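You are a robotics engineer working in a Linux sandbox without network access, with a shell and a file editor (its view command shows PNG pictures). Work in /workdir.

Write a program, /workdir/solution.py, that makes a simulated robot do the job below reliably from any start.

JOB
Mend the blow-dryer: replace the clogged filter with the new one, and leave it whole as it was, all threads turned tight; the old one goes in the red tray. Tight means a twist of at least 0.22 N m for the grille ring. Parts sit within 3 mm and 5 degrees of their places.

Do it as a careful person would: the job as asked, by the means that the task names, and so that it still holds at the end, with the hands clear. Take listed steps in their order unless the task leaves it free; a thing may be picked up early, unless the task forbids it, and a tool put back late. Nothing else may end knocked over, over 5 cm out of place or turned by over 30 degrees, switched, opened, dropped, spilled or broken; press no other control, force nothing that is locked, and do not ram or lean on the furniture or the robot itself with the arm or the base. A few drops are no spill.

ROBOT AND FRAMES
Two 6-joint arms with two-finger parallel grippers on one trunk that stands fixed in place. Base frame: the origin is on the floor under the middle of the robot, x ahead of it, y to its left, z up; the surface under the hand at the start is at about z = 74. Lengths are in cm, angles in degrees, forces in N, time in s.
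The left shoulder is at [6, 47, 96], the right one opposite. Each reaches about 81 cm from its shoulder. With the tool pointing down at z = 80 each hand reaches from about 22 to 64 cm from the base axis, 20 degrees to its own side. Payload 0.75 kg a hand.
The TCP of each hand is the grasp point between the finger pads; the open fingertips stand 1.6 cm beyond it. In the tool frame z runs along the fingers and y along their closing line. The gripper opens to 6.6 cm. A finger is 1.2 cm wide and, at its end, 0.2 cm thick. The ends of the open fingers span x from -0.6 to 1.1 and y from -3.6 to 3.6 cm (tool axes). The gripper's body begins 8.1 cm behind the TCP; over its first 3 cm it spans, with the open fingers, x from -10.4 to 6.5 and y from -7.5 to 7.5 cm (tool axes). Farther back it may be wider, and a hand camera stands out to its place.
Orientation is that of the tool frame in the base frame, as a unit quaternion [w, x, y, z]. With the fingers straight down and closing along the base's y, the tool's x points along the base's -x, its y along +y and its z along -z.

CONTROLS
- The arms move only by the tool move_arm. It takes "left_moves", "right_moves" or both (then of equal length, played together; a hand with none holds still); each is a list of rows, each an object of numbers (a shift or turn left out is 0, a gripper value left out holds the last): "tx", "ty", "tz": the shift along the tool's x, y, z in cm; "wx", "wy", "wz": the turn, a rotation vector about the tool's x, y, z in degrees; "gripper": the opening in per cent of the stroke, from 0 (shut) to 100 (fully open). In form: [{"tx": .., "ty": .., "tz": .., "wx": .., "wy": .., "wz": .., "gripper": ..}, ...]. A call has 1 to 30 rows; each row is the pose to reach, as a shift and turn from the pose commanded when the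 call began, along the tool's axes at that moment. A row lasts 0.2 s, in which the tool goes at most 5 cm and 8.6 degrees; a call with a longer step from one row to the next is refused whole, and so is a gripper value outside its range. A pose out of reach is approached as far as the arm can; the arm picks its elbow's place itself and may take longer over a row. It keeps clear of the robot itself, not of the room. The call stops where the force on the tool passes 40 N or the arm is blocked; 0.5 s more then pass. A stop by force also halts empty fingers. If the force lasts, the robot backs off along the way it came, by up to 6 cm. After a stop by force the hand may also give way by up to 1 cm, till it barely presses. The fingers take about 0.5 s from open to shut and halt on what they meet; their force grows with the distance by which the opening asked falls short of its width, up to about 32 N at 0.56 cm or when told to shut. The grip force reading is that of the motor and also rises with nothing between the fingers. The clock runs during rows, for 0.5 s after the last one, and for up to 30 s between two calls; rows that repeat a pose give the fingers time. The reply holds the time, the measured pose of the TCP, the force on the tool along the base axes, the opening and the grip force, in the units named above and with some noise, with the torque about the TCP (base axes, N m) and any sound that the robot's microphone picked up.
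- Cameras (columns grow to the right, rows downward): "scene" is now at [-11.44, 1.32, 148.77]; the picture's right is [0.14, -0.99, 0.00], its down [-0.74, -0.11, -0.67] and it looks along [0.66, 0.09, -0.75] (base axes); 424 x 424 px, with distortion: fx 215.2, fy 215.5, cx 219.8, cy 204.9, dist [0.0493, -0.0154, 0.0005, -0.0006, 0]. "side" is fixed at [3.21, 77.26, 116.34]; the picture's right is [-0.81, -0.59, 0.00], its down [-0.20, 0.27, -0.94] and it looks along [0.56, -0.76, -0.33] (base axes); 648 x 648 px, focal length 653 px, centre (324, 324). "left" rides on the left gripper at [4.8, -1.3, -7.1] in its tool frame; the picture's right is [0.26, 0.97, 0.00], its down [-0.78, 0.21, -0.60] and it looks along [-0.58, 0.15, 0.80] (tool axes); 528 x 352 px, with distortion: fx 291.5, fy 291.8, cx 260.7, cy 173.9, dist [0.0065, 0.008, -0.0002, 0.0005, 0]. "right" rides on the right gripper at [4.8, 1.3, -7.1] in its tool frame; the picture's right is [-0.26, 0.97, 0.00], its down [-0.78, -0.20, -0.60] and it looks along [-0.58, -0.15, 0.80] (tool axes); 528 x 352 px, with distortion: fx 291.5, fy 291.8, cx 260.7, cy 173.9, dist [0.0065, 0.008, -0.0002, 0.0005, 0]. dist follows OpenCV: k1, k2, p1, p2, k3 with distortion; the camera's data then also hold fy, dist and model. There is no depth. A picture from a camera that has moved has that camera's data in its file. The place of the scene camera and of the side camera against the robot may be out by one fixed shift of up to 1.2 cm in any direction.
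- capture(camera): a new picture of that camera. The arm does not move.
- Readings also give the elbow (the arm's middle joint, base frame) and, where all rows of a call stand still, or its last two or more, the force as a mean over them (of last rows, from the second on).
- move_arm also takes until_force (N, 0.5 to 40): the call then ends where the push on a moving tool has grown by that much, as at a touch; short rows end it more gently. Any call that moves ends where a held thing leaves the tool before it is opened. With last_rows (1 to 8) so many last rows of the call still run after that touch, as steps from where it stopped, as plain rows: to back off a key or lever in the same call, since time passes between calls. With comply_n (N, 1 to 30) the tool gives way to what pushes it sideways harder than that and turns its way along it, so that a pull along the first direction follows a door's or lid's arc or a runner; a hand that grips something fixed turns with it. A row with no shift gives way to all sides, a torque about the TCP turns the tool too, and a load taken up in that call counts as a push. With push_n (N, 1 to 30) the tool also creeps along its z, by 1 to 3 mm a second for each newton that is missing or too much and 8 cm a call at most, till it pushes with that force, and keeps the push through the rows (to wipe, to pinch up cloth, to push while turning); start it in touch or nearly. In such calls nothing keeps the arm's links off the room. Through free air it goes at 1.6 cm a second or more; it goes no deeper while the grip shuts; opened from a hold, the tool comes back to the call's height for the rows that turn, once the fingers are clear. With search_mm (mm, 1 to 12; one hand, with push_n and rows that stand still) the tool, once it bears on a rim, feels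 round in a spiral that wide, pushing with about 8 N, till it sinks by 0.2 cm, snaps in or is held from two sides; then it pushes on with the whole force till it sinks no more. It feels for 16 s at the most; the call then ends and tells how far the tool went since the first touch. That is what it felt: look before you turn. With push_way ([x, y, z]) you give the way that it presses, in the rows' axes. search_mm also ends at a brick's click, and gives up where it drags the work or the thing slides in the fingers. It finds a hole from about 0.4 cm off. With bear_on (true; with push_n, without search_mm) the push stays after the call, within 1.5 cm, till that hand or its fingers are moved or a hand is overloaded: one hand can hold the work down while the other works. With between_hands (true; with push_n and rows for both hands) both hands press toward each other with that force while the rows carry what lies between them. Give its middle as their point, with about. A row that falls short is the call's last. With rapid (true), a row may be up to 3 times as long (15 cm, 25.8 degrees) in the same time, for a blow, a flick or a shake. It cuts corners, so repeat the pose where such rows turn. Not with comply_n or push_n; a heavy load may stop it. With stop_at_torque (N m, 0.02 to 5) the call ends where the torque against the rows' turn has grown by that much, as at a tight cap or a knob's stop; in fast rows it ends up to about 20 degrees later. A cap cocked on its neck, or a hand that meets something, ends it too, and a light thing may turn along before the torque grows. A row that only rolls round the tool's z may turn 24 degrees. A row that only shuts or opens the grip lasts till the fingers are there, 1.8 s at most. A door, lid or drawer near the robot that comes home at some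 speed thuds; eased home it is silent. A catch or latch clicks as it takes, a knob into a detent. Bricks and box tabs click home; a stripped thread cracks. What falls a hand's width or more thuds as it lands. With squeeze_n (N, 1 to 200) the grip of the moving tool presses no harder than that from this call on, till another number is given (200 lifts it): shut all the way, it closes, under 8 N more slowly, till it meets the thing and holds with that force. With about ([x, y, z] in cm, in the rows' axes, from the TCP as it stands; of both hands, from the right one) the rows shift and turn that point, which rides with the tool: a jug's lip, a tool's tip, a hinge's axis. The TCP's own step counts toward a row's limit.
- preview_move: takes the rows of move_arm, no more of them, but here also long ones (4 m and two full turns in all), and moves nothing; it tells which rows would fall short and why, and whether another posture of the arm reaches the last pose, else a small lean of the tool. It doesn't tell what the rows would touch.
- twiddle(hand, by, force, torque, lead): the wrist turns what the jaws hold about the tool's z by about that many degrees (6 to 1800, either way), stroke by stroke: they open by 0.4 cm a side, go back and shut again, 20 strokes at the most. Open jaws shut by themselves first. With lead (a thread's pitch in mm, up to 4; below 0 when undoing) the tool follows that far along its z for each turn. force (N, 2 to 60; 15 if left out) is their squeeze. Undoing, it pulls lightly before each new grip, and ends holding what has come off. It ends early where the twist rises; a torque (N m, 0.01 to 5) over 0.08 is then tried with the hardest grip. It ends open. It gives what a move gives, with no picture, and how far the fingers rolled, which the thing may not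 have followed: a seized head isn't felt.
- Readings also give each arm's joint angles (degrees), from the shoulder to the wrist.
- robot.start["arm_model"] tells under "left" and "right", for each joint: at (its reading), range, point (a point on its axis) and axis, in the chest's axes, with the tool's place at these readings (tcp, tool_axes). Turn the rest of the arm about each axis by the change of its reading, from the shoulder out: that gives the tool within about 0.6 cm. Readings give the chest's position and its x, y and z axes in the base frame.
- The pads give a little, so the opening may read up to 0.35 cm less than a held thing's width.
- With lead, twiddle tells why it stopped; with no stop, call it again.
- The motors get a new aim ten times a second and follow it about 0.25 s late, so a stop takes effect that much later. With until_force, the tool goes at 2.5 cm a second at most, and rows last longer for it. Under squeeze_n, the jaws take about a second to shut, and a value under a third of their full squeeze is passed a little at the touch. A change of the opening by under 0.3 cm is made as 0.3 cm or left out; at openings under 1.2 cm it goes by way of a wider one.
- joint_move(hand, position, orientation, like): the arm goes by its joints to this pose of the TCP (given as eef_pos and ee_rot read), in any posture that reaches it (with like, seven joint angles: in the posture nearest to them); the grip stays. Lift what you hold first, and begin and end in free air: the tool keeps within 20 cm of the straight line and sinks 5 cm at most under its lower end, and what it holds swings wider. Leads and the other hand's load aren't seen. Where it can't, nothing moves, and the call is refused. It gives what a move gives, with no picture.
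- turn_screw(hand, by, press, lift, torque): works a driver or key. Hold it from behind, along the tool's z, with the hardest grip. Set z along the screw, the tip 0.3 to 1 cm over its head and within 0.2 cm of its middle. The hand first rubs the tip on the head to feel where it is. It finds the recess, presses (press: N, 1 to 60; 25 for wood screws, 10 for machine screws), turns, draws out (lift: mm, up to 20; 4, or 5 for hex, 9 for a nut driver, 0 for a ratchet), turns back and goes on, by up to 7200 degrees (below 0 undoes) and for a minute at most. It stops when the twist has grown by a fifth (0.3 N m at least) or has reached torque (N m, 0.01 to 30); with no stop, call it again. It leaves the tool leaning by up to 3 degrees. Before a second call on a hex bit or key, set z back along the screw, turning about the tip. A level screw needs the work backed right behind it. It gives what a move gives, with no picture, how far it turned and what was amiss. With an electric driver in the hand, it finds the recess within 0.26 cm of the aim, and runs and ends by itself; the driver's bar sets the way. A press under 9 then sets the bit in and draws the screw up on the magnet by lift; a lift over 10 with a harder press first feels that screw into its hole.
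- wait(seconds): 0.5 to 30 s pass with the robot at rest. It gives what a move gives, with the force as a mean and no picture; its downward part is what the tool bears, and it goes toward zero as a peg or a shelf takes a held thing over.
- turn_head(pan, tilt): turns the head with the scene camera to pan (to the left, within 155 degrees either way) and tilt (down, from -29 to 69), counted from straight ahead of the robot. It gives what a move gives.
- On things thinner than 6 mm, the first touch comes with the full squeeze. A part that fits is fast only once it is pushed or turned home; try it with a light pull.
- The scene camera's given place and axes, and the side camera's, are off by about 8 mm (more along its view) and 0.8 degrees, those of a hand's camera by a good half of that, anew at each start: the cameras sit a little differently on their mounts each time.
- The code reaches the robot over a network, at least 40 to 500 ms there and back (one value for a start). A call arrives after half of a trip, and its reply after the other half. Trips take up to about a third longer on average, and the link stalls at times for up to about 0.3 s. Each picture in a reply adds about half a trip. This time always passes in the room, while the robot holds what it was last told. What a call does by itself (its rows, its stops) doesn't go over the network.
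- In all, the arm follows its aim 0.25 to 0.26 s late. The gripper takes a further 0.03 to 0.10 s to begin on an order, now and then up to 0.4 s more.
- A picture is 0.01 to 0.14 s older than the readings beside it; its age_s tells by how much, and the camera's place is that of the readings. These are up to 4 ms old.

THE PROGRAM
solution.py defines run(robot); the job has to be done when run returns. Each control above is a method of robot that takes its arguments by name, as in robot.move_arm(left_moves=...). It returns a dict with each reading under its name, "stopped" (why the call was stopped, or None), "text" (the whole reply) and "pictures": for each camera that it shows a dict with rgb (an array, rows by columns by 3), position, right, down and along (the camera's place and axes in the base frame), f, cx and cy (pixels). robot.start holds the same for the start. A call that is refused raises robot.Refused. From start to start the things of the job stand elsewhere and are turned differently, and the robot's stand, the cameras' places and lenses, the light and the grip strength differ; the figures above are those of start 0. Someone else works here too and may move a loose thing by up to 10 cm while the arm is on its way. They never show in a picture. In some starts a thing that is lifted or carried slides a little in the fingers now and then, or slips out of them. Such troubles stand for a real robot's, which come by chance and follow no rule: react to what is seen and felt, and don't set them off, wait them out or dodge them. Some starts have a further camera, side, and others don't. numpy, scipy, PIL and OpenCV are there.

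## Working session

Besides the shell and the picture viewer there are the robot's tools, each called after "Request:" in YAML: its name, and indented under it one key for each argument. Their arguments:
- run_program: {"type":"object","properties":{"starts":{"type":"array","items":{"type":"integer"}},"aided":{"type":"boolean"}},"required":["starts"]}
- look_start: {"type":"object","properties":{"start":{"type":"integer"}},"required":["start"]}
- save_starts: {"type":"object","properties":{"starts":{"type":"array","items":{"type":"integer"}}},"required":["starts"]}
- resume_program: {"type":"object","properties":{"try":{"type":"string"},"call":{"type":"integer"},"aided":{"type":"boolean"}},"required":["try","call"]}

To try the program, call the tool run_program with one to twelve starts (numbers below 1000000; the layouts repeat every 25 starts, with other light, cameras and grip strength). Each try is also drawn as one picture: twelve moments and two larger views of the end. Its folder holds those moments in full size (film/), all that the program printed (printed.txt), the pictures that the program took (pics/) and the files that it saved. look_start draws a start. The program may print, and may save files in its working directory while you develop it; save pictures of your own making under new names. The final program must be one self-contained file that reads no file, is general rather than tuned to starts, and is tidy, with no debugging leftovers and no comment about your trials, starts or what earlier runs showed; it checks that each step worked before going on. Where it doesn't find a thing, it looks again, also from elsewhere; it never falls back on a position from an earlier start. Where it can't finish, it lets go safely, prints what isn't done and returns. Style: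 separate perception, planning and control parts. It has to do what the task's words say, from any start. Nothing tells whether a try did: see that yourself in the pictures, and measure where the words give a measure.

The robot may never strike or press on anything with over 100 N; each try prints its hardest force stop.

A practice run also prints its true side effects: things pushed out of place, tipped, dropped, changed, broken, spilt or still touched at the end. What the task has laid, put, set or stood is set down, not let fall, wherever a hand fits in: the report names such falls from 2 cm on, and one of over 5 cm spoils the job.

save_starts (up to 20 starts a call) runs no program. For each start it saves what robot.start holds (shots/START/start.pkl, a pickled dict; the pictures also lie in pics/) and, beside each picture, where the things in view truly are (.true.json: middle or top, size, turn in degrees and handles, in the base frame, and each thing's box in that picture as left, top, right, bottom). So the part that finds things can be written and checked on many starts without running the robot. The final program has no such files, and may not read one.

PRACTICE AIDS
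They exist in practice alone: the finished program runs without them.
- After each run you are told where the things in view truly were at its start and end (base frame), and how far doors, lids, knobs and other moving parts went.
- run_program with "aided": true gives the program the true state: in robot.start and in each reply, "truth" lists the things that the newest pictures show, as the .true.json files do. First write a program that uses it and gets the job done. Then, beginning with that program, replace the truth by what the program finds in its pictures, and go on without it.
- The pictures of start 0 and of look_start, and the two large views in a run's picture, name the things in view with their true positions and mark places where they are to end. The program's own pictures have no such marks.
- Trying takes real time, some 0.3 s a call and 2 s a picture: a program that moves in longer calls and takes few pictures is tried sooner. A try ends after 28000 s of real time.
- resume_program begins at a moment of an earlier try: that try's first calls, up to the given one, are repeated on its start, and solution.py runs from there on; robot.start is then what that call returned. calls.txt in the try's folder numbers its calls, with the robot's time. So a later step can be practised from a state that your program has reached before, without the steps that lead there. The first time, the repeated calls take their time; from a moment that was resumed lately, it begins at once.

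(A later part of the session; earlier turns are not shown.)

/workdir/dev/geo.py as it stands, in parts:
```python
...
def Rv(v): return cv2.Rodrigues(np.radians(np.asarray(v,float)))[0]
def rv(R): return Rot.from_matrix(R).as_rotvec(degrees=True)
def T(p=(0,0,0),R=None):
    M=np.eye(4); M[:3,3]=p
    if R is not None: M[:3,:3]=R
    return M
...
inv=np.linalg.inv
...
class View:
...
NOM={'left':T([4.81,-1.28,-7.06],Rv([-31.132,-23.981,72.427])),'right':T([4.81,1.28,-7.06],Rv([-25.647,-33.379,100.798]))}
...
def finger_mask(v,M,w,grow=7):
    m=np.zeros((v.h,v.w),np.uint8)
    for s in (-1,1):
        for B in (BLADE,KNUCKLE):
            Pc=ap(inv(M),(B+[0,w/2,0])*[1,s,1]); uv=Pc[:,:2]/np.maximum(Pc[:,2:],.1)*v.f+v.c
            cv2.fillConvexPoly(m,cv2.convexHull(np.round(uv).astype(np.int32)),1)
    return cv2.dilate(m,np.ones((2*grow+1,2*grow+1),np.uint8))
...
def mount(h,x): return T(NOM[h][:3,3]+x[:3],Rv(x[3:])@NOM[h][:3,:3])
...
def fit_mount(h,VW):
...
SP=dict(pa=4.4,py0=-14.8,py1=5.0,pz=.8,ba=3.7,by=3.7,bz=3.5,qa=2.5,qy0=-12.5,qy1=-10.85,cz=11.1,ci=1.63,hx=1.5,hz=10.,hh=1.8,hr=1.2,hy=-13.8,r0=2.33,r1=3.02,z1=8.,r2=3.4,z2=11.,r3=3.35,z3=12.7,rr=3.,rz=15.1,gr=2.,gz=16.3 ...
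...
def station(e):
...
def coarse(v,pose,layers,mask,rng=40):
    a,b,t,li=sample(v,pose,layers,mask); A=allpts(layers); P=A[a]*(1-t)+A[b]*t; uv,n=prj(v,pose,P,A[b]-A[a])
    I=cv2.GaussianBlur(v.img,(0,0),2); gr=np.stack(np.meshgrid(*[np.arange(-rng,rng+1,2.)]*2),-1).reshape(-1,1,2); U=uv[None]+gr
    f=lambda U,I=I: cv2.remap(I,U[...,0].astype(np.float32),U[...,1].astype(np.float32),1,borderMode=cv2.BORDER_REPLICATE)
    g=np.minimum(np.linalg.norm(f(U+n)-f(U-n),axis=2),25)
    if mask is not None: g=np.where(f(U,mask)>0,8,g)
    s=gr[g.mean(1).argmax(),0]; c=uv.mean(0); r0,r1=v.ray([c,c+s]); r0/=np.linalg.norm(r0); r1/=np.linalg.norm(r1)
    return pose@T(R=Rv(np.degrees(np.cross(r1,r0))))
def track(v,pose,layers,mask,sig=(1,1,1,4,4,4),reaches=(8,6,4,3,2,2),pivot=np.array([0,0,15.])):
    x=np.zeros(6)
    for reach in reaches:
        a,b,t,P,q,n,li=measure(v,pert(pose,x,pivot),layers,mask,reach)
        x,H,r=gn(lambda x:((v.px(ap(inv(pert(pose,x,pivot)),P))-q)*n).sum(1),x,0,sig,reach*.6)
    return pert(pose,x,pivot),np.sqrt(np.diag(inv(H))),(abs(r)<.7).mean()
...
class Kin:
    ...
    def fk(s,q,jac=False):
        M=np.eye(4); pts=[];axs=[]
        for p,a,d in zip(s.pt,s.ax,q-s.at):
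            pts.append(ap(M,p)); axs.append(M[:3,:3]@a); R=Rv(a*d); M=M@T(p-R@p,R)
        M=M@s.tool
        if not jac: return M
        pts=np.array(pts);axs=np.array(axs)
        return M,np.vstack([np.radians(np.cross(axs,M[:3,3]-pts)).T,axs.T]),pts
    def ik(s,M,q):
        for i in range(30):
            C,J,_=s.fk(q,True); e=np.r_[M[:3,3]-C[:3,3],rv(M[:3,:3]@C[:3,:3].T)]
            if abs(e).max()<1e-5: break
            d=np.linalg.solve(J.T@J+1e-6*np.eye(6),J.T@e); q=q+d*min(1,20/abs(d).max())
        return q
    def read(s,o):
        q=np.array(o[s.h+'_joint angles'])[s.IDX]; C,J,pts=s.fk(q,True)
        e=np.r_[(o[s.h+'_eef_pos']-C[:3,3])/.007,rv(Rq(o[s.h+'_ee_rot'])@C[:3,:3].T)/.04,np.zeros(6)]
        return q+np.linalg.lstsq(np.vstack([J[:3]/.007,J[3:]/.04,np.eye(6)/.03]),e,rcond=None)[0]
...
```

```bash
cd /workdir; cat > dev/base1.py <<'E'
import pickle, time
np.set_printoptions(precision=2,suppress=True,linewidth=170)
LOG=[]
KEYS=('tx','ty','tz','wx','wy','wz')
DOWN=np.diag([-1.,1.,-1.])
def Rz(a): return Rv([0,0,a])
class Bot:
    def __init__(s,robot): s.r=robot; s.last=robot.start; LOG.append(('start',None,robot.start))
    def call(s,name,tag='',**k):
        o=getattr(s.r,name)(**k)
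        LOG.append((name+':'+tag,k,dict(o)))
        if 'left_eef_pos' in o: s.last=o
        if o.get('truth'): s.truth={t['name']:t for t in o['truth']}
        if o.get('stopped'): print('STOP',name,tag,o['stopped'])
        ex={a:b for a,b in o.items() if not a.startswith(('left','right','chest','head')) and a not in ('text','time','stopped','truth','pictures','taken')}
        if ex: print('EXTRA',name,ex)
        return o
    def cap(s,c,tag=''): return View(s.call('capture',tag,camera=c)['pictures'][c])
class Arm:
    def __init__(s,b,h):
        s.b=b;s.h=h;s.K=Kin(b.r.start,h); s.qc=s.K.read(b.last); s.C=s.K.fk(s.qc)
    @property
    def q(s): return s.K.read(s.b.last)
    @property
    def M(s): return s.K.fk(s.q)
    def g(s,k): return s.b.last[s.h+'_'+k]
    def play(s,Ms,grip=None,tag='',**k):
        rows=[]
        for M in Ms:
            D=inv(s.C)@M; r=dict(zip(KEYS,map(float,np.r_[D[:3,3],rv(D[:3,:3])])))
            if grip is not None: r['gripper']=float(grip)
            rows.append(r)
        o=s.b.call('move_arm',tag,**{s.h+'_moves':rows},**k); s.C=s.M if o['stopped'] else Ms[-1]; s.qc=s.K.ik(s.C,s.q); return o
    def line(s,M,step=3.,ang=7.):
        d=M[:3,3]-s.C[:3,3]; w=rv(M[:3,:3]@s.C[:3,:3].T); n=int(max(1,np.ceil(np.linalg.norm(d)/step),np.ceil(np.linalg.norm(w)/ang)))
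        return [T(s.C[:3,3]+d*i/n,Rv(w*i/n)@s.C[:3,:3]) for i in range(1,n+1)]
    def go(s,M,step=3.,ang=7.,hold=0,**k): return s.play(s.line(M,step,ang)+[M]*hold,**k)
def save():
    pickle.dump(LOG,open('log.pkl','wb'))
E
cat > dev/e2.py <<'E'
def run(robot):
    b=Bot(robot); a=Arm(b,'left'); rng=np.random.default_rng(0)
    try:
        H=T([45,14,96],DOWN); a.go(H); q0=a.qc.copy()
        for i in range(8):
            b.call('wait',seconds=1.5); print('wait',a.q-q0,a.M[:3,3]-H[:3,3],a.g('mean force'))
        offs=[rng.choice([-1,1],6)*np.array([2,2,2,3,3,3]) for i in range(5)]
        amp=np.array([1.,2,-2,1,1.5,1])
        for name,seq in (('none',[]),('hold',[0]*15),('d1',[(-1)**i*(1-i/20) for i in range(20)]),('d2',[(-1)**(i//2)*(1-i//2/12) for i in range(24)]),('d3',[(-1)**(i//3)*(1-i//3/8)*.7 for i in range(24)])):
            for o in offs:
                a.go(a.K.fk(q0+o)); a.play(a.line(H)+[a.K.fk(q0+amp*k) for k in seq]+[H]); print(name,np.sign(o),a.q-q0,a.M[:3,3]-H[:3,3],a.g('contact_force'))
        for j in (0,1,2,4):
            out=[]
            for d in (.3,.6,.9,1.2,1.5,1.5,1.5,1.2,.9,.6,.3,0,-.3,-.6,-.9,-1.2,-1.2,-1.2,-.9,-.6,-.3,0,0):
                a.play([a.K.fk(q0+np.eye(6)[j]*d)]); out.append(np.r_[d,a.q-q0,a.g('contact_force'),a.g('wrist_torque')])
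            print('stairs',j); print(np.array(out))
    finally: save()
E
cat dev/geo.py dev/base1.py dev/e2.py > solution.py
```

```text
(no output)
```

Request:
run_program:
  starts: [1]
  aided: true

```text
start 1: the program ran to its end; ended at 235 s after 151 calls; force stops 0; side effects: none; picture: runs/004_start1/film.png
truly, at the start (base frame, cm): new filter middle [44.2, 22.4, 75.2], turned 22.0 degrees; black grille middle [48.1, 10.0, 89.1], turned -90.0 degrees; grille ring middle [48.1, 10.0, 88.4], turned -90.0 degrees; scrap top [50.1, -18.0, 74.4], turned -90.0 degrees; cream dryer housing middle [48.1, 4.4, 81.7], turned -90.0 degrees; wood-handled spoon middle [35.1, 6.0, 74.4], turned -82.0 degrees; red tray middle [50.1, -18.0, 75.3], turned -90.0 degrees
truly, at the end (base frame, cm): new filter middle [44.2, 22.4, 75.2], turned 22.0 degrees; black grille middle [48.1, 10.0, 89.1], turned -90.0 degrees; grille ring middle [48.1, 10.0, 88.4], turned -90.0 degrees; scrap top [50.1, -18.0, 74.4], turned -90.0 degrees; cream dryer housing middle [48.1, 4.4, 81.7], turned -90.0 degrees; wood-handled spoon middle [35.1, 6.0, 74.4], turned -82.0 degrees; leaflet middle [75.1, 12.9, 87.3], turned -96.0 degrees; red tray middle [50.1, -18.0, 75.3], turned -90.0 degrees
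.31  0.17  0.38  0.02 -1.7   2.2  -1.6   0.    0.03  0.08]
 [-1.2  -0.17  0.82 -1.38  0.17  0.41  0.02 -2.5   2.3  -1.2  -0.01  0.    0.01]
 [-1.2  -0.17  0.81 -1.41  0.17  0.41  0.02 -3.5   3.3  -1.4  -0.05 -0.04  0.  ]
 [-0.9  -0.17  0.76 -1.33  0.14  0.19  0.02  4.2  -3.4   1.1   0.09  0.13  0.  ]
 [-0.6  -0.17  0.77 -1.2   0.14  0.22  0.02  3.2  -4.1   2.2   0.06  0.07 -0.01]
 [-0.3  -0.18  0.76 -0.73  0.15  0.11  0.02  4.3  -3.3   1.6   0.07  0.05  0.  ]
 [ 0.   -0.18  0.74 -0.5   0.18  0.11  0.02  5.   -2.9   2.5   0.04  0.06  0.  ]
 [ 0.   -0.18  0.75 -0.5   0.18  0.1   0.02  2.9  -2.4   0.9   0.06  0.06  0.  ]]
stairs 4
[[ 0.3  -0.16  0.71 -0.39  0.15  0.05  0.02  4.7  -2.8   0.4  -0.03 -0.06  0.03]
 [ 0.6  -0.18  0.71 -0.33  0.09  0.74  0.02 -0.4   2.6  -0.7  -0.07 -0.14 -0.01]
 [ 0.9  -0.17  0.72 -0.35  0.06  0.82  0.02  2.   -0.9  -0.1  -0.04 -0.07  0.03]
 [ 1.2  -0.18  0.71 -0.26  0.06  0.8   0.02  4.5  -3.3   1.6   0.01  0.06 -0.04]
 [ 1.5  -0.17  0.72 -0.21  0.1   1.4   0.02 -1.3   0.8  -1.6  -0.08 -0.08 -0.01]
 [ 1.5  -0.17  0.72 -0.23  0.1   1.47  0.02 -1.3   1.   -1.1  -0.07 -0.1   0.02]
 [ 1.5  -0.17  0.73 -0.27  0.09  1.55  0.02 -2.    1.3  -1.7  -0.09 -0.08  0.03]
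 [ 1.2  -0.16  0.7  -0.27  0.08  1.24  0.03  2.8  -3.5   2.5   0.06  0.07  0.  ]
 [ 0.9  -0.15  0.69 -0.25  0.05  1.16  0.03 -0.1   0.3   0.2  -0.03  0.08 -0.04]
 [ 0.6  -0.16  0.7  -0.21  0.09  0.71  0.03  3.1  -2.4   0.4   0.08  0.17  0.01]
 [ 0.3  -0.16  0.73 -0.26  0.1   0.74  0.03 -2.8   1.3  -1.1   0.04  0.02  0.04]
 [ 0.   -0.16  0.71 -0.28  0.1   0.43  0.03  0.1  -0.9   0.3   0.07  0.07  0.  ]
 [-0.3  -0.18  0.7  -0.27  0.13  0.27  0.02 -0.1   0.   -0.1   0.05  0.09 -0.04]
 [-0.6  -0.16  0.7  -0.29  0.11  0.24  0.03 -3.1   2.5  -1.    0.06  0.1  -0.01]
 [-0.9  -0.18  0.66 -0.1   0.14 -0.97  0.02  5.3  -3.8   1.4   0.09  0.1   0.  ]
 [-1.2  -0.19  0.67 -0.11  0.17 -1.    0.01 -0.1   0.2   0.4  -0.02  0.02 -0.01]
 [-1.2  -0.18  0.66 -0.12  0.17 -1.    0.02 -0.5   0.5   0.   -0.05  0.01  0.01]
 [-1.2  -0.18  0.66 -0.12  0.17 -1.    0.02 -0.4   0.6  -0.7   0.02  0.01 -0.02]
 [-0.9  -0.18  0.66 -0.12  0.17 -1.    0.02  3.8  -2.8   0.8   0.04  0.09  0.01]
 [-0.6  -0.14  0.66 -0.11  0.09 -0.97  0.03  2.6  -2.1  -0.2  -0.04 -0.06  0.03]
 [-0.3  -0.14  0.67 -0.11  0.09 -0.09  0.03 -3.    1.5  -2.   -0.09 -0.09 -0.01]
 [ 0.   -0.13  0.67 -0.19  0.07  0.04  0.04  1.8  -1.7   0.7   0.04  0.05 -0.02]
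 [ 0.   -0.13  0.68 -0.18  0.07  0.04  0.04  2.3  -0.8   0.6   0.03  0.   -0.06]]
```

```bash
cd /workdir; ls runs; head -85 runs/004*/printed.txt
```

```text
003_start0
004_start1
wait [ 0.16 -0.42  0.01  0.17  0.54  0.33] [-0.27 -0.03  0.37] [-5.59, 4.22, -1.02]
wait [ 0.15 -0.37 -0.09  0.16  0.53  0.33] [-0.24 -0.04  0.38] [-4.44, 3.68, -0.63]
wait [ 0.15 -0.4  -0.07  0.17  0.44  0.33] [-0.22 -0.06  0.39] [-3.94, 3.12, -0.59]
wait [ 0.13 -0.33 -0.16  0.16  0.46  0.32] [-0.19 -0.07  0.38] [-3.43, 2.53, -0.19]
wait [ 0.12 -0.3  -0.19  0.18  0.44  0.32] [-0.17 -0.07  0.37] [-2.79, 2.3, 0.01]
wait [ 0.08 -0.26 -0.22  0.17  0.43  0.3 ] [-0.13 -0.06  0.35] [-2.21, 1.67, 0.0]
wait [ 0.08 -0.21 -0.27  0.14  0.43  0.3 ] [-0.11 -0.06  0.33] [-2.27, 1.9, 0.07]
wait [ 0.07 -0.19 -0.27  0.14  0.41  0.3 ] [-0.1  -0.06  0.31] [-2.15, 1.73, 0.06]
none [ 1  1  1 -1 -1 -1] [ 0.29  1.77 -0.38  0.02  0.25 -0.02] [-0.14 -0.23 -1.38] [-1.9, 0.5, -2.9]
none [-1 -1 -1  1  1  1] [-0.32  0.29 -1.07  0.46  0.54  0.21] [ 0.25 -0.05  0.3 ] [1.5, -0.9, 2.2]
none [1 1 1 1 1 1] [-0.01  1.86  0.04  0.15  0.56 -0.  ] [-0.21  0.12 -1.67] [-0.2, 1.3, -1.6]
none [ 1  1 -1  1  1 -1] [ 0.1   1.84 -0.68  0.16  0.73 -0.32] [-0.1  -0.1  -1.28] [6.8, -5.5, 1.4]
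none [-1  1  1 -1  1  1] [-0.26  1.81 -0.07 -0.05  0.64  0.1 ] [-0.01  0.33 -1.57] [0.5, 0.7, -2.2]
hold [ 1  1  1 -1 -1 -1] [ 0.2   1.67  0.02 -0.02  0.24 -0.11] [-0.2  -0.06 -1.5 ] [-0.3, -0.8, -2.4]
hold [-1 -1 -1  1  1  1] [-0.05 -0.3   0.21  0.08 -0.1   0.13] [-0.02  0.04  0.16] [-0.1, 0.2, 0.8]
hold [1 1 1 1 1 1] [ 0.03  1.79 -0.08  0.25  0.33  0.22] [-0.16 -0.02 -1.55] [0.3, -1.6, -1.7]
hold [ 1  1 -1  1  1 -1] [ 0.17  1.68 -0.35  0.19  0.04 -0.19] [-0.06 -0.23 -1.32] [3.8, -3.5, 0.7]
hold [-1  1  1 -1  1  1] [-0.14  1.55  0.52 -0.01  0.33  0.21] [-0.18  0.32 -1.64] [0.8, -0.3, -1.8]
d1 [ 1  1  1 -1 -1 -1] [-0.12  1.28 -0.19  0.19  0.15 -0.  ] [ 0.04  0.02 -1.04] [1.9, -2.3, -0.2]
d1 [-1 -1 -1  1  1  1] [-0.14  0.69 -0.08 -0.05  0.22  0.1 ] [ 0.06  0.14 -0.57] [1.7, -0.3, 0.9]
d1 [1 1 1 1 1 1] [-0.23  1.31  0.    0.24  0.19 -0.  ] [ 0.02  0.14 -1.17] [-1.3, 0.9, -1.9]
d1 [ 1  1 -1  1  1 -1] [-0.15  1.42 -0.2   0.05  0.4  -0.07] [ 0.01  0.14 -1.16] [-1.1, 1.4, -2.0]
d1 [-1  1  1 -1  1  1] [-0.07  1.28 -0.29  0.09  0.34  0.12] [ 0.01  0.03 -0.99] [6.7, -4.3, 1.5]
d2 [ 1  1  1 -1 -1 -1] [-0.03  0.54 -0.17  0.09  0.04  0.1 ] [ 0.03 -0.03 -0.39] [1.1, -2.2, 0.3]
d2 [-1 -1 -1  1  1  1] [-0.25  0.87  0.27  0.32  0.    0.03] [-0.02  0.16 -0.91] [-1.0, 0.8, -2.7]
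d2 [1 1 1 1 1 1] [-0.15  0.85 -0.22  0.24  0.04  0.03] [ 0.08 -0.   -0.64] [1.5, -1.7, 1.0]
d2 [ 1  1 -1  1  1 -1] [-0.13  0.98 -0.29  0.19  0.32 -0.01] [ 0.03  0.04 -0.72] [1.8, -2.2, 0.9]
d2 [-1  1  1 -1  1  1] [-0.2   1.   -0.08  0.37 -0.06 -0.06] [ 0.07  0.01 -0.85] [1.0, -0.8, -0.6]
d3 [ 1  1  1 -1 -1 -1] [-0.14  1.05 -0.3   0.32  0.42  0.03] [-0.02  0.03 -0.78] [1.9, -1.2, 0.3]
d3 [-1 -1 -1  1  1  1] [-0.05  1.1  -0.2   0.06  0.33  0.2 ] [-0.02  0.05 -0.87] [-1.7, 2.2, -1.9]
d3 [1 1 1 1 1 1] [-0.24  0.78  0.09  0.29  0.13  0.04] [ 0.    0.14 -0.74] [0.5, -0.4, -0.3]
d3 [ 1  1 -1  1  1 -1] [-0.12  0.67 -0.26  0.06  0.27 -0.06] [ 0.06  0.06 -0.46] [0.9, -0.4, 0.1]
d3 [-1  1  1 -1  1  1] [-0.09  0.87 -0.08  0.19  0.11  0.01] [-0.    0.02 -0.73] [0.5, -0.4, -0.4]
stairs 0
[[ 0.3  -0.02  0.86 -0.09  0.18  0.13 -0.07  2.6  -2.    0.4   0.06  0.07 -0.01]
 [ 0.6   0.3   0.84 -0.1   0.18  0.1  -0.08  2.   -0.9   0.6   0.07  0.09  0.01]
 [ 0.9   0.58  0.82 -0.06  0.19 -0.05 -0.06  3.5  -2.4   1.6   0.07  0.13 -0.01]
 [ 1.2   0.82  0.81 -0.05  0.16 -0.05  0.01  3.8  -1.6   1.1   0.02  0.05  0.  ]
 [ 1.5   1.17  0.79  0.07  0.18 -0.31  0.01  4.8  -3.3   1.4   0.08  0.15  0.01]
 [ 1.5   1.18  0.78  0.11  0.19 -0.36  0.01  4.5  -3.9   1.2   0.13  0.11  0.04]
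 [ 1.5   1.2   0.79  0.12  0.16 -0.34  0.02  4.2  -3.3   1.2   0.12  0.13 -0.01]
 [ 1.2   1.21  0.79  0.02  0.2   0.15 -0.02 -3.8   3.3  -2.8  -0.1  -0.09  0.01]
 [ 0.9   0.93  0.78  0.01  0.19  0.22 -0.1   0.8  -0.9   0.6   0.03  0.08 -0.02]
 [ 0.6   0.66  0.77 -0.03  0.2   0.2  -0.07  0.8   0.2   0.    0.05  0.03  0.03]
 [ 0.3   0.34  0.77 -0.03  0.17  0.19 -0.17  0.2  -0.8   0.3   0.    0.08  0.  ]
 [ 0.    0.04  0.77 -0.05  0.16  0.17 -0.2   1.5  -1.5   0.1   0.11  0.14  0.08]
 [-0.3  -0.23  0.75 -0.01  0.18  0.02 -0.17  3.6  -2.5   1.7   0.12  0.11  0.01]
 [-0.6  -0.66  0.79 -0.08  0.16  0.03 -0.31  1.2  -2.6   0.2   0.07  0.08  0.01]
 [-0.9  -0.86  0.76 -0.01  0.16  0.01 -0.3   3.   -1.6   0.5   0.03  0.09  0.02]
 [-1.2  -1.14  0.76 -0.01  0.16  0.01 -0.31  3.4  -3.1   1.3   0.08  0.12 -0.01]
 [-1.2  -1.15  0.74  0.02  0.16 -0.   -0.32  1.6  -2.1   0.1   0.09  0.1  -0.01]
 [-1.2  -1.16  0.71  0.05  0.17 -0.05 -0.28  1.3  -3.3   0.9   0.09  0.07 -0.03]
 [-0.9  -1.16  0.71  0.04  0.16 -0.05 -0.11  2.5  -2.    0.3   0.09  0.02  0.  ]
 [-0.6  -0.91  0.74 -0.3   0.18  0.41 -0.06 -4.2   3.   -1.9  -0.05 -0.13  0.  ]
 [-0.3  -0.64  0.7  -0.08  0.15 -0.04 -0.09  4.3  -3.3   2.1   0.09  0.12 -0.02]
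 [ 0.   -0.35  0.69 -0.14  0.17  0.36 -0.07 -4.7   2.7  -2.4  -0.12 -0.12 -0.01]
 [ 0.   -0.34  0.68 -0.15  0.18  0.36 -0.06 -3.4   3.6  -1.7  -0.09 -0.09  0.  ]]
stairs 1
[[ 0.3  -0.32  0.68 -0.19  0.14  0.33 -0.09  0.5   0.4  -0.5   0.1   0.14 -0.01]
 [ 0.6  -0.3   0.69 -0.21  0.16  0.   -0.09  2.2  -2.    2.    0.02  0.1   0.02]
 [ 0.9  -0.29  0.69 -0.18  0.13  0.03 -0.08 -1.1   1.2   0.5   0.   -0.02 -0.04]
 [ 1.2  -0.27  0.71 -0.19  0.15  0.   -0.08 -0.9   0.2   0.1   0.06  0.06 -0.01]
 [ 1.5  -0.27  1.31 -0.19  0.15  0.22 -0.08 -5.8   4.6  -1.4  -0.1  -0.06  0.03]
 [ 1.5  -0.26  1.34 -0.25  0.15  0.25 -0.08 -5.9   4.7  -0.9  -0.09 -0.12 -0.04]
 [ 1.5  -0.27  1.36 -0.29  0.18  0.24 -0.08 -4.6   4.5  -1.3  -0.1  -0.12 -0.05]
 [ 1.2  -0.27  1.36 -0.3   0.18  0.23 -0.08  1.3  -1.5   1.2   0.09  0.12 -0.01]
 [ 0.9  -0.26  1.36 -0.29  0.16  0.14 -0.07 -2.    2.6  -1.2  -0.05 -0.06  0.  ]
 [ 0.6  -0.26  1.38 -0.59  0.18  0.64 -0.08 -4.2   3.   -1.9  -0.08 -0.1   0.03]
 [ 0.3  -0.26  1.36 -0.5   0.18  0.36 -0.08  3.2  -2.8   1.2   0.07  0.09  0.01]
 [ 0.   -0.25  1.36 -0.49  0.18  0.37 -0.01  2.7  -2.9  -1.1  -0.03  0.05 -0.03]
 [-0.3  -0.25  1.3  -0.18  0.19  0.02  0.03  7.3  -5.7   1.1   0.09  0.11  0.01]
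 [-0.6  -0.23  1.29 -0.17  0.18  0.08 -0.    0.7   0.7  -2.   -0.11 -0.1  -0.01]
 [-0.9  -0.22  1.21 -0.27  0.19  0.34  0.    5.9  -4.5  -0.6   0.06  0.08  0.  ]
 [-1.2  -0.25  0.94 -0.16  0.16  0.12 -0.01  1.2  -0.4  -3.   -0.09 -0.12 -0.02]
 [-1.2  -0.25  0.92 -0.2   0.16  0.19 -0.01  1.3  -0.3  -2.6  -0.12 -0.1  -0.03]
 [-1.2  -0.2   0.87 -0.22  0.18  0.21  0.01  1.9  -1.7  -3.   -0.11 -0.08 -0.02]
 [-0.9  -0.2   0.85 -0.24  0.18  0.22  0.01  4.1  -3.7   0.    0.08  0.08  0.  ]
 [-0.6  -0.19  0.83 -0.19  0.18  0.22  0.01 -2.1   1.9  -1.7  -0.08 -0.08 -0.04]
 [-0.3  -0.2   0.84 -0.29  0.18  0.38  0.01 -1.1   1.4  -1.5   0.01  0.07 -0.02]
 [ 0.   -0.19  0.8  -0.28  0.16 -0.06  0.01 -0.5   0.6  -0.9  -0.08 -0.06  0.03]
 [ 0.   -0.19  0.81 -0.31  0.16  0.18  0.01 -2.3   1.3  -1.9  -0.11 -0.13 -0.01]]
stairs 2
[[ 0.3  -0.19  0.8  -0.31  0.16  0.19  0.01  1.8  -0.6   0.9   0.    0.02  0.02]
 [ 0.6  -0.2   0.77  0.04  0.18  0.14  0.01 -0.2  -0.3  -0.8  -0.06 -0.08  0.01]
 [ 0.9  -0.21  0.79  0.43  0.19  0.05  0.01  3.4  -3.1   1.8   0.12  0.11 -0.01]
```

```bash
cd /workdir; cat >> dev/base1.py <<'E'
class Hand(Arm):
    def __init__(s,b,h):
        super().__init__(b,h); s.E=np.eye(4); s.mt=NOM[h]
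    @property
    def true(s): return s.E@s.M
    def lead(s,dq):
        return np.where(dq>0,[.25,.3,.5,.15,.3,.15],[-.2,-1.8,-.3,-.15,-.4,-.2])*np.clip(abs(dq)/.6,0,1)
    def to(s,G,it=3,tol=.07,verbose=True,**k):
        for i in range(it):
            q=s.q; Mr=inv(s.E)@G; qt=s.K.ik(Mr,q); dq=qt-q; off=s.qc-q
            if abs(dq[1])<.7:
                C,J,_=s.K.fk(qt,True); W=np.array([1,1,.5,.03,.03,.03])[:,None]; fr=[0,2,3,4,5]
                dq[fr]+=np.linalg.lstsq((J*W)[:,fr],(J*W)[:,1]*dq[1],rcond=None)[0]; dq[1]=0
            big=abs(dq)>.6; off=np.where(big,s.lead(dq),off)
            o=s.go(s.K.fk(q+dq+off),**k); e=s.true[:3,3]-G[:3,3]; w=rv(s.true[:3,:3]@G[:3,:3].T)
            if verbose: print('  to',G[:3,3],e,w,dq,s.q-q)
            if o['stopped'] or (np.linalg.norm(e*[1,1,.5])<tol and np.linalg.norm(w[:2])<1): break
        return o
    def grip(s,w,**k): return s.play([s.C],grip=np.clip(w/6.6*100,0,100),**k)
    def look(s,O,lay,tag='view',big=False):
        v=s.b.cap(s.h,tag); tool=v.pose@inv(NOM[s.h]); mask=finger_mask(v,s.mt,s.g('gripper_width')); pose=inv(O)@s.E@tool@s.mt
        if big: pose=coarse(v,pose,lay,mask)
        pose,sd,q=track(v,pose,lay,mask,sig=(1,1,1,4,4,4) if big else (.3,.3,.3,.7,.7,.7)); tt=O@pose@inv(s.mt); s.E=tt@inv(tool)
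        print('look',tool[:3,3],tt[:3,3]-tool[:3,3],rv(s.E[:3,:3]),round(q,2))
    def say(s,t=''):
        M=s.true; print(t,s.b.last['time'],M[:3,3],rv(M[:3,:3]@DOWN.T),'q6',s.q[5].round(1),'w',s.g('gripper_width'),s.g('grasp_force'),'F',s.g('contact_force'),s.g('wrist_torque'),[(n[:8],t['centre'],t['yaw'],t['tilt']) for n,t in s.b.truth.items() if n in s.watch])
    watch=('grille ring','cream dryer housing')
E
cat > dev/e3.py <<'E'
def run(robot):
    b=Bot(robot); a=Hand(b,'left')
    try:
        b.truth={t['name']:t for t in robot.start['truth']}; c=np.array(b.truth['grille ring']['centre']); O=T([c[0],c[1],74]); lay=station(SP)
        x,sd,r=fit_mount('left',[(View(robot.start['pictures']['left']),6.59)]); a.mt=mount('left',x); print(x,sd,r)
        a.to(T(c+[-5,3,11],DOWN),it=1); a.look(O,lay,big=True)
        R=Rz(-90)@DOWN
        a.to(T(c+[0,0,6],R),it=2); a.look(O,lay)
        a.to(T(c+[0,0,3],R),it=4); a.look(O,lay)
        a.to(T(c+[0,0,1.1],R),it=4,step=.7); a.look(O,lay); a.say('down')
        a.grip(0); a.play([a.C]*2); a.look(O,lay); b.cap('side'); a.say('grip')
        for i in range(3):
            a.play([a.C@T(R=Rz(-3*k)) for k in (1,2)]); a.say('turn')
        for i in range(5):
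            a.play([a.C@T(R=Rz(-8*k)) for k in (1,2,3,4,5)]); a.say('turn')
        a.look(O,lay); b.cap('side'); a.say('end'); print(b.last['text'])
    finally: save()
E
cat dev/geo.py dev/base1.py dev/e3.py > solution.py
```

```text
(no output)
```

Request:
run_program:
  starts: [0,9,3]
  aided: true

```text
start 0: the program ran to its end; ended at 32 s after 25 calls; force stops 0; side effects: hd ring is still touched; picture: runs/005_start0/film.png
truly, at the start (base frame, cm): new filter middle [48.6, 36.4, 75.2], turned -75.0 degrees; black grille middle [48.1, 20.0, 89.1], turned -90.0 degrees; grille ring middle [48.1, 20.0, 88.4], turned -90.0 degrees; scrap top [50.1, -8.0, 74.4], turned -90.0 degrees; cream dryer housing middle [48.1, 14.4, 81.7], turned -90.0 degrees; wood-handled spoon middle [35.1, 16.0, 74.4], turned -82.0 degrees; red tray middle [50.1, -8.0, 75.3], turned -90.0 degrees
truly, at the end (base frame, cm): new filter middle [48.6, 36.4, 75.2], turned -75.0 degrees; black grille middle [48.1, 20.1, 89.4], turned -90.0 degrees; grille ring middle [48.1, 20.1, 88.8], turned 127.0 degrees; clogged filter middle [48.1, 20.1, 88.7], turned -90.0 degrees; scrap top [50.1, -8.0, 74.4], turned -90.0 degrees; cream dryer housing middle [48.1, 14.5, 82.0], turned -90.0 degrees; wood-handled spoon middle [35.1, 16.0, 74.4], turned -82.0 degrees; leaflet middle [78.6, 26.3, 87.3], turned -82.0 degrees; red tray middle [50.1, -8.0, 75.3], turned -90.0 degrees
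-90.0, 0)]
turn 20.1 [48.03 20.08 89.37] [  0.01  -0.06 -78.65] q6 -43.7 w 5.92 31.9 F [-3.5, 2.2, 7.5] [0.01, -0.21, -0.08] [('grille r', [48.1, 19.9, 88.6], -79.0, 0), ('cream dr', [48.1, 14.4, 81.8], -90.0, 0)]
turn 21.5 [48.04 20.07 89.4 ] [ -0.07  -0.17 -72.48] q6 -37.6 w 5.92 32.8 F [-1.2, -0.3, 8.3] [-0.11, -0.24, -0.04] [('grille r', [48.2, 19.9, 88.6], -73.0, 1), ('cream dr', [48.1, 14.4, 81.8], -90.0, 1)]
turn 23.4 [48.02 20.04 89.43] [ -0.12  -0.17 -32.66] q6 2.3 w 5.92 32.3 F [1.6, -0.5, 10.4] [0.18, 0.09, -0.06] [('grille r', [48.2, 19.9, 88.7], -33.0, 1), ('cream dr', [48.2, 14.4, 81.9], -90.0, 1)]
turn 25.2 [48.   19.99 89.45] [-0.14 -0.19  7.34] q6 42.4 w 5.92 31.7 F [-0.9, -0.2, 7.9] [0.15, 0.14, -0.05] [('grille r', [48.2, 20.0, 88.7], 7.0, 1), ('cream dr', [48.2, 14.4, 81.9], -90.0, 1)]
turn 27.1 [48.02 19.96 89.47] [-0.29 -0.08 47.26] q6 82.2 w 5.94 31.7 F [-2.3, 0.0, 4.1] [-0.16, -0.3, -0.02] [('grille r', [48.2, 20.0, 88.7], 47.0, 1), ('cream dr', [48.1, 14.5, 82.0], -90.0, 1)]
turn 28.9 [48.07 19.94 89.49] [-0.42 -0.01 87.33] q6 122.3 w 5.94 32.3 F [-1.8, 1.3, 3.9] [-0.07, -0.23, -0.05] [('grille r', [48.2, 20.1, 88.8], 87.0, 1), ('cream dr', [48.1, 14.5, 82.0], -90.0, 1)]
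turn 30.7 [48.14 20.01 89.52] [ -0.42   0.07 127.38] q6 162.3 w 5.94 31.8 F [-2.8, 2.2, 3.0] [-0.05, -0.24, -0.02] [('grille r', [48.1, 20.1, 88.8], 127.0, 1), ('cream dr', [48.1, 14.5, 82.0], -90.0, 1)]
look [48.31 19.94 89.5 ] [-0.17 -0.01 -0.18] [-1.44  0.63 -1.03] 0.64
end 30.7 [48.1  19.93 89.33] [ -0.51  -0.06 127.56] q6 162.3 w 5.94 31.8 F [-2.8, 2.2, 3.0] [-0.05, -0.24, -0.02] [('grille r', [48.1, 20.1, 88.8], 127.0, 1), ('cream dr', [48.1, 14.5, 82.0], -90.0, 1)]
time: 30.7
left_eef_pos: [48.27, 19.95, 89.5]
left_ee_rot: [-0.014, 0.901, -0.434, 0.003]
left_contact_force: [-2.8, 2.2, 3.0]
left_wrist_torque: [-0.05, -0.24, -0.02]
left_gripper_width: 5.94
left_grasp_force: 31.8
left_joint angles: [33.3, 33.0, 0.0, 73.3, -1.7, 73.5, 162.3]
left_elbow: [23.81, 35.29, 117.9]
right_eef_pos: [28.79, -2.91, 105.88]
right_ee_rot: [-0.002, -0.002, 1.0, -0.009]
right_contact_force: [-0.3, -0.2, 0.2]
right_wrist_torque: [-0.02, 0.0, 0.02]
right_gripper_width: 6.59
right_grasp_force: 0.1
right_joint angles: [62.7, 32.1, 0.0, 43.3, -0.2, 105.7, 62.4]
right_elbow: [15.6, -28.39, 118.29]
left joints allow a turn about the tool's z of: [330.0, -10.0]
chest position: [0.0, 0.0, 96.0]
chest axes: [[1.0, 0.0, 0.0], [0.0, 1.0, 0.0], [0.0, 0.0, 1.0]]
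head pan, tilt: [8.1, 48.3]

start 9: the program ran to its end; ended at 31 s after 29 calls; force stops 0; side effects: hd grille is still touched; picture: runs/005_start9/film.png
truly, at the start (base frame, cm): new filter middle [58.7, 27.0, 75.2], turned -107.0 degrees; black grille middle [53.1, 15.0, 89.1], turned -90.0 degrees; grille ring middle [53.1, 15.0, 88.4], turned -90.0 degrees; scrap top [55.1, -13.0, 74.4], turned -90.0 degrees; cream dryer housing middle [53.1, 9.4, 81.7], turned -90.0 degrees; wood-handled spoon middle [40.1, 11.0, 74.4], turned -82.0 degrees; red tray middle [55.1, -13.0, 75.3], turned -90.0 degrees; leaflet middle [78.7, 16.1, 87.3], turned -85.0 degrees
truly, at the end (base frame, cm): new filter middle [58.7, 27.0, 75.2], turned -107.0 degrees; black grille middle [54.2, 14.7, 89.3], turned -93.0 degrees; grille ring middle [54.1, 14.7, 88.6], turned -93.0 degrees; clogged filter middle [54.0, 14.7, 88.6], turned -93.0 degrees; scrap top [55.1, -13.0, 74.4], turned -90.0 degrees; cream dryer housing middle [53.2, 9.3, 81.8], turned -93.0 degrees; leaflet middle [78.7, 16.1, 87.3], turned -85.0 degrees; wood-handled spoon middle [40.1, 11.0, 74.4], turned -82.0 degrees; red tray middle [55.1, -13.0, 75.3], turned -90.0 degrees
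.2, 9.4, 81.8], -93.0, 5)]
turn 20.7 [53.56 14.74 93.12] [  0.79  -4.03 -79.01] q6 -46.0 w 0.0 25.3 F [-1.9, -0.7, 17.9] [0.28, 0.05, -0.07] [('grille r', [54.0, 14.8, 88.6], -93.0, 5), ('cream dr', [53.2, 9.4, 81.8], -93.0, 5)]
turn 21.8 [53.67 14.79 93.1 ] [  0.63  -3.95 -73.03] q6 -40.1 w 0.0 25.2 F [2.9, -3.0, 22.1] [0.33, 0.06, -0.07] [('grille r', [54.0, 14.8, 88.6], -93.0, 5), ('cream dr', [53.2, 9.4, 81.8], -93.0, 5)]
turn 23.4 [54.1  15.21 93.17] [ -0.51  -4.25 -32.48] q6 0.0 w 0.0 24.5 F [7.9, -3.4, 22.2] [0.15, 0.2, -0.13] [('grille r', [54.0, 14.8, 88.6], -93.0, 5), ('cream dr', [53.2, 9.4, 81.8], -93.0, 5)]
turn 25.1 [54.21 15.71 93.19] [-1.38 -3.65  7.85] q6 40.0 w 0.0 24.6 F [6.8, -1.5, 22.9] [0.17, 0.21, -0.11] [('grille r', [54.0, 14.8, 88.6], -93.0, 5), ('cream dr', [53.2, 9.4, 81.8], -93.0, 5)]
turn 26.8 [54.12 16.01 93.16] [-1.81 -2.52 47.99] q6 79.9 w 0.0 24.2 F [-8.3, 10.5, 16.5] [-0.04, 0.05, -0.07] [('grille r', [54.0, 14.7, 88.6], -93.0, 5), ('cream dr', [53.2, 9.3, 81.8], -93.0, 5)]
turn 28.4 [54.13 16.   93.09] [-2.97 -1.92 87.99] q6 119.9 w 0.0 24.7 F [-3.7, 6.1, 18.5] [0.16, 0.06, -0.06] [('grille r', [54.1, 14.7, 88.6], -93.0, 6), ('cream dr', [53.2, 9.3, 81.8], -93.0, 6)]
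turn 30.1 [54.32 15.98 93.09] [ -4.51  -1.04 127.88] q6 159.8 w 0.0 24.5 F [4.7, 2.1, 23.1] [0.27, 0.14, -0.07] [('grille r', [54.1, 14.7, 88.6], -93.0, 6), ('cream dr', [53.2, 9.3, 81.8], -93.0, 6)]
look [55.66 14.98 92.27] [-1.66  0.95  0.28] [ 3.49 -2.31  1.22] 0.45
end 30.1 [54.01 15.95 92.51] [ -6.1   -1.68 128.67] q6 159.8 w 0.0 24.5 F [4.7, 2.1, 23.1] [0.27, 0.14, -0.07] [('grille r', [54.1, 14.7, 88.6], -93.0, 6), ('cream dr', [53.2, 9.3, 81.8], -93.0, 6)]
time: 30.1
left_eef_pos: [55.66, 15.0, 92.23]
left_ee_rot: [0.025, 0.897, -0.44, 0.038]
left_contact_force: [4.7, 2.1, 23.1]
left_wrist_torque: [0.27, 0.14, -0.07]
left_gripper_width: 0.0
left_grasp_force: 24.5
left_joint angles: [32.0, 53.3, 0.0, 31.1, 2.4, 91.0, 159.8]
left_elbow: [29.4, 32.4, 109.21]
right_eef_pos: [34.33, -8.67, 103.02]
right_ee_rot: [-0.004, 0.0, 1.0, -0.004]
right_contact_force: [-0.2, 0.2, 1.2]
right_wrist_torque: [-0.01, -0.01, -0.01]
right_gripper_width: 6.59
right_grasp_force: 0.1
right_joint angles: [53.6, 24.8, 0.0, 60.8, 0.0, 95.0, 53.5]
right_elbow: [16.7, -32.5, 120.71]
left joints allow a turn about the tool's z of: [330.0, -10.0]
chest position: [-0.03, 0.01, 95.99]
chest axes: [[1.0, 0.0, 0.0004], [0.0, 1.0, 0.0], [-0.0004, 0.0, 1.0]]
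head pan, tilt: [10.7, 53.1]

start 3: the program ran to its end; ended at 35 s after 28 calls; force stops 0; side effects: hd ring is still touched; picture: runs/005_start3/film.png
truly, at the start (base frame, cm): new filter middle [40.8, 23.1, 75.2], turned 0.0 degrees; black grille middle [48.1, 10.0, 89.1], turned -90.0 degrees; grille ring middle [48.1, 10.0, 88.4], turned -90.0 degrees; scrap top [50.1, -18.0, 74.4], turned -90.0 degrees; cream dryer housing middle [48.1, 4.4, 81.7], turned -90.0 degrees; wood-handled spoon middle [35.1, 6.0, 74.4], turned -82.0 degrees; red tray middle [50.1, -18.0, 75.3], turned -90.0 degrees
truly, at the end (base frame, cm): new filter middle [40.8, 23.1, 75.2], turned 0.0 degrees; black grille middle [48.3, 9.7, 89.4], turned -90.0 degrees; grille ring middle [48.3, 9.7, 88.8], turned 117.0 degrees; clogged filter middle [48.3, 9.7, 88.7], turned -90.0 degrees; scrap top [50.1, -18.0, 74.4], turned -90.0 degrees; cream dryer housing middle [48.2, 4.3, 81.8], turned -90.0 degrees; wood-handled spoon middle [35.1, 6.0, 74.4], turned -82.0 degrees; leaflet middle [78.9, 5.0, 87.3], turned -84.0 degrees; red tray middle [50.1, -18.0, 75.3], turned -90.0 degrees
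 dr', [48.1, 4.4, 81.9], -89.0, 1)]
turn 23.3 [48.34 10.23 89.54] [  0.55   1.21 -80.05] q6 -37.5 w 5.98 29.0 F [-0.1, 3.8, 7.3] [0.11, -0.34, -0.35] [('grille r', [47.9, 9.7, 88.7], -89.0, 2), ('cream dr', [48.1, 4.3, 81.8], -89.0, 2)]
turn 24.5 [48.3  10.4  89.67] [  0.75   1.64 -74.68] q6 -32.2 w 5.9 27.2 F [-7.2, 10.6, -1.1] [0.03, -0.46, -0.52] [('grille r', [47.9, 9.7, 88.7], -89.0, 2), ('cream dr', [48.1, 4.3, 81.8], -89.0, 2)]
turn 26.8 [48.5  10.27 89.74] [  0.95   0.63 -33.03] q6 9.4 w 5.82 32.4 F [2.8, -0.4, 5.6] [0.38, -0.23, -0.06] [('grille r', [47.9, 9.8, 88.7], -44.0, 1), ('cream dr', [48.1, 4.4, 81.8], -89.0, 1)]
turn 28.7 [48.49 10.37 89.78] [1.08 0.45 6.91] q6 49.2 w 5.82 31.6 F [3.5, 0.5, 8.4] [0.53, 0.03, -0.11] [('grille r', [47.9, 9.8, 88.7], -4.0, 2), ('cream dr', [48.1, 4.4, 81.8], -89.0, 2)]
turn 30.5 [48.46 10.45 89.78] [ 1.42  0.15 47.16] q6 89.4 w 5.82 32.4 F [-4.0, 8.0, 3.8] [-0.07, -0.3, -0.07] [('grille r', [47.9, 9.7, 88.8], 36.0, 2), ('cream dr', [48.1, 4.3, 81.8], -89.0, 2)]
turn 32.3 [48.47 10.5  89.8 ] [ 1.58 -0.33 86.99] q6 129.2 w 5.82 31.8 F [-5.5, 8.4, 3.6] [-0.09, -0.25, -0.03] [('grille r', [48.1, 9.7, 88.8], 76.0, 2), ('cream dr', [48.1, 4.3, 81.8], -90.0, 2)]
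turn 34.2 [48.49 10.46 89.8 ] [  1.46  -0.86 127.3 ] q6 169.5 w 5.82 32.1 F [0.2, 3.7, 4.2] [0.27, -0.17, -0.03] [('grille r', [48.3, 9.7, 88.8], 116.0, 2), ('cream dr', [48.2, 4.3, 81.8], -90.0, 2)]
look [47.95  9.85 89.35] [0.68 0.37 0.63] [ 4.7   0.37 -1.98] 0.6
end 34.2 [48.62 10.24 89.97] [  3.07  -0.71 127.72] q6 169.5 w 5.82 32.1 F [0.2, 3.7, 4.2] [0.27, -0.17, -0.03] [('grille r', [48.3, 9.7, 88.8], 117.0, 2), ('cream dr', [48.2, 4.3, 81.8], -90.0, 2)]
time: 34.2
left_eef_pos: [47.94, 9.87, 89.34]
left_ee_rot: [0.03, 0.905, -0.425, -0.001]
left_contact_force: [0.2, 3.7, 4.2]
left_wrist_torque: [0.27, -0.17, -0.03]
left_gripper_width: 5.82
left_grasp_force: 32.1
left_joint angles: [40.3, 46.4, 0.0, 49.4, 3.5, 83.2, 169.5]
left_elbow: [25.69, 30.3, 112.39]
right_eef_pos: [33.6, -11.26, 102.92]
right_ee_rot: [-0.004, 0.0, 1.0, -0.005]
right_contact_force: [0.6, -0.2, -0.2]
right_wrist_torque: [-0.02, 0.04, 0.0]
right_gripper_width: 6.6
right_grasp_force: 0.1
right_joint angles: [52.3, 19.1, 0.0, 69.9, 0.0, 91.8, 52.3]
right_elbow: [15.4, -34.79, 122.39]
left joints allow a turn about the tool's z of: [340.0, 0.0]
chest position: [0.0, -0.01, 96.0]
chest axes: [[1.0, 0.0, 0.0001], [0.0, 1.0, -0.0001], [-0.0001, 0.0001, 1.0]]
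head pan, tilt: [8.0, 37.7]
```

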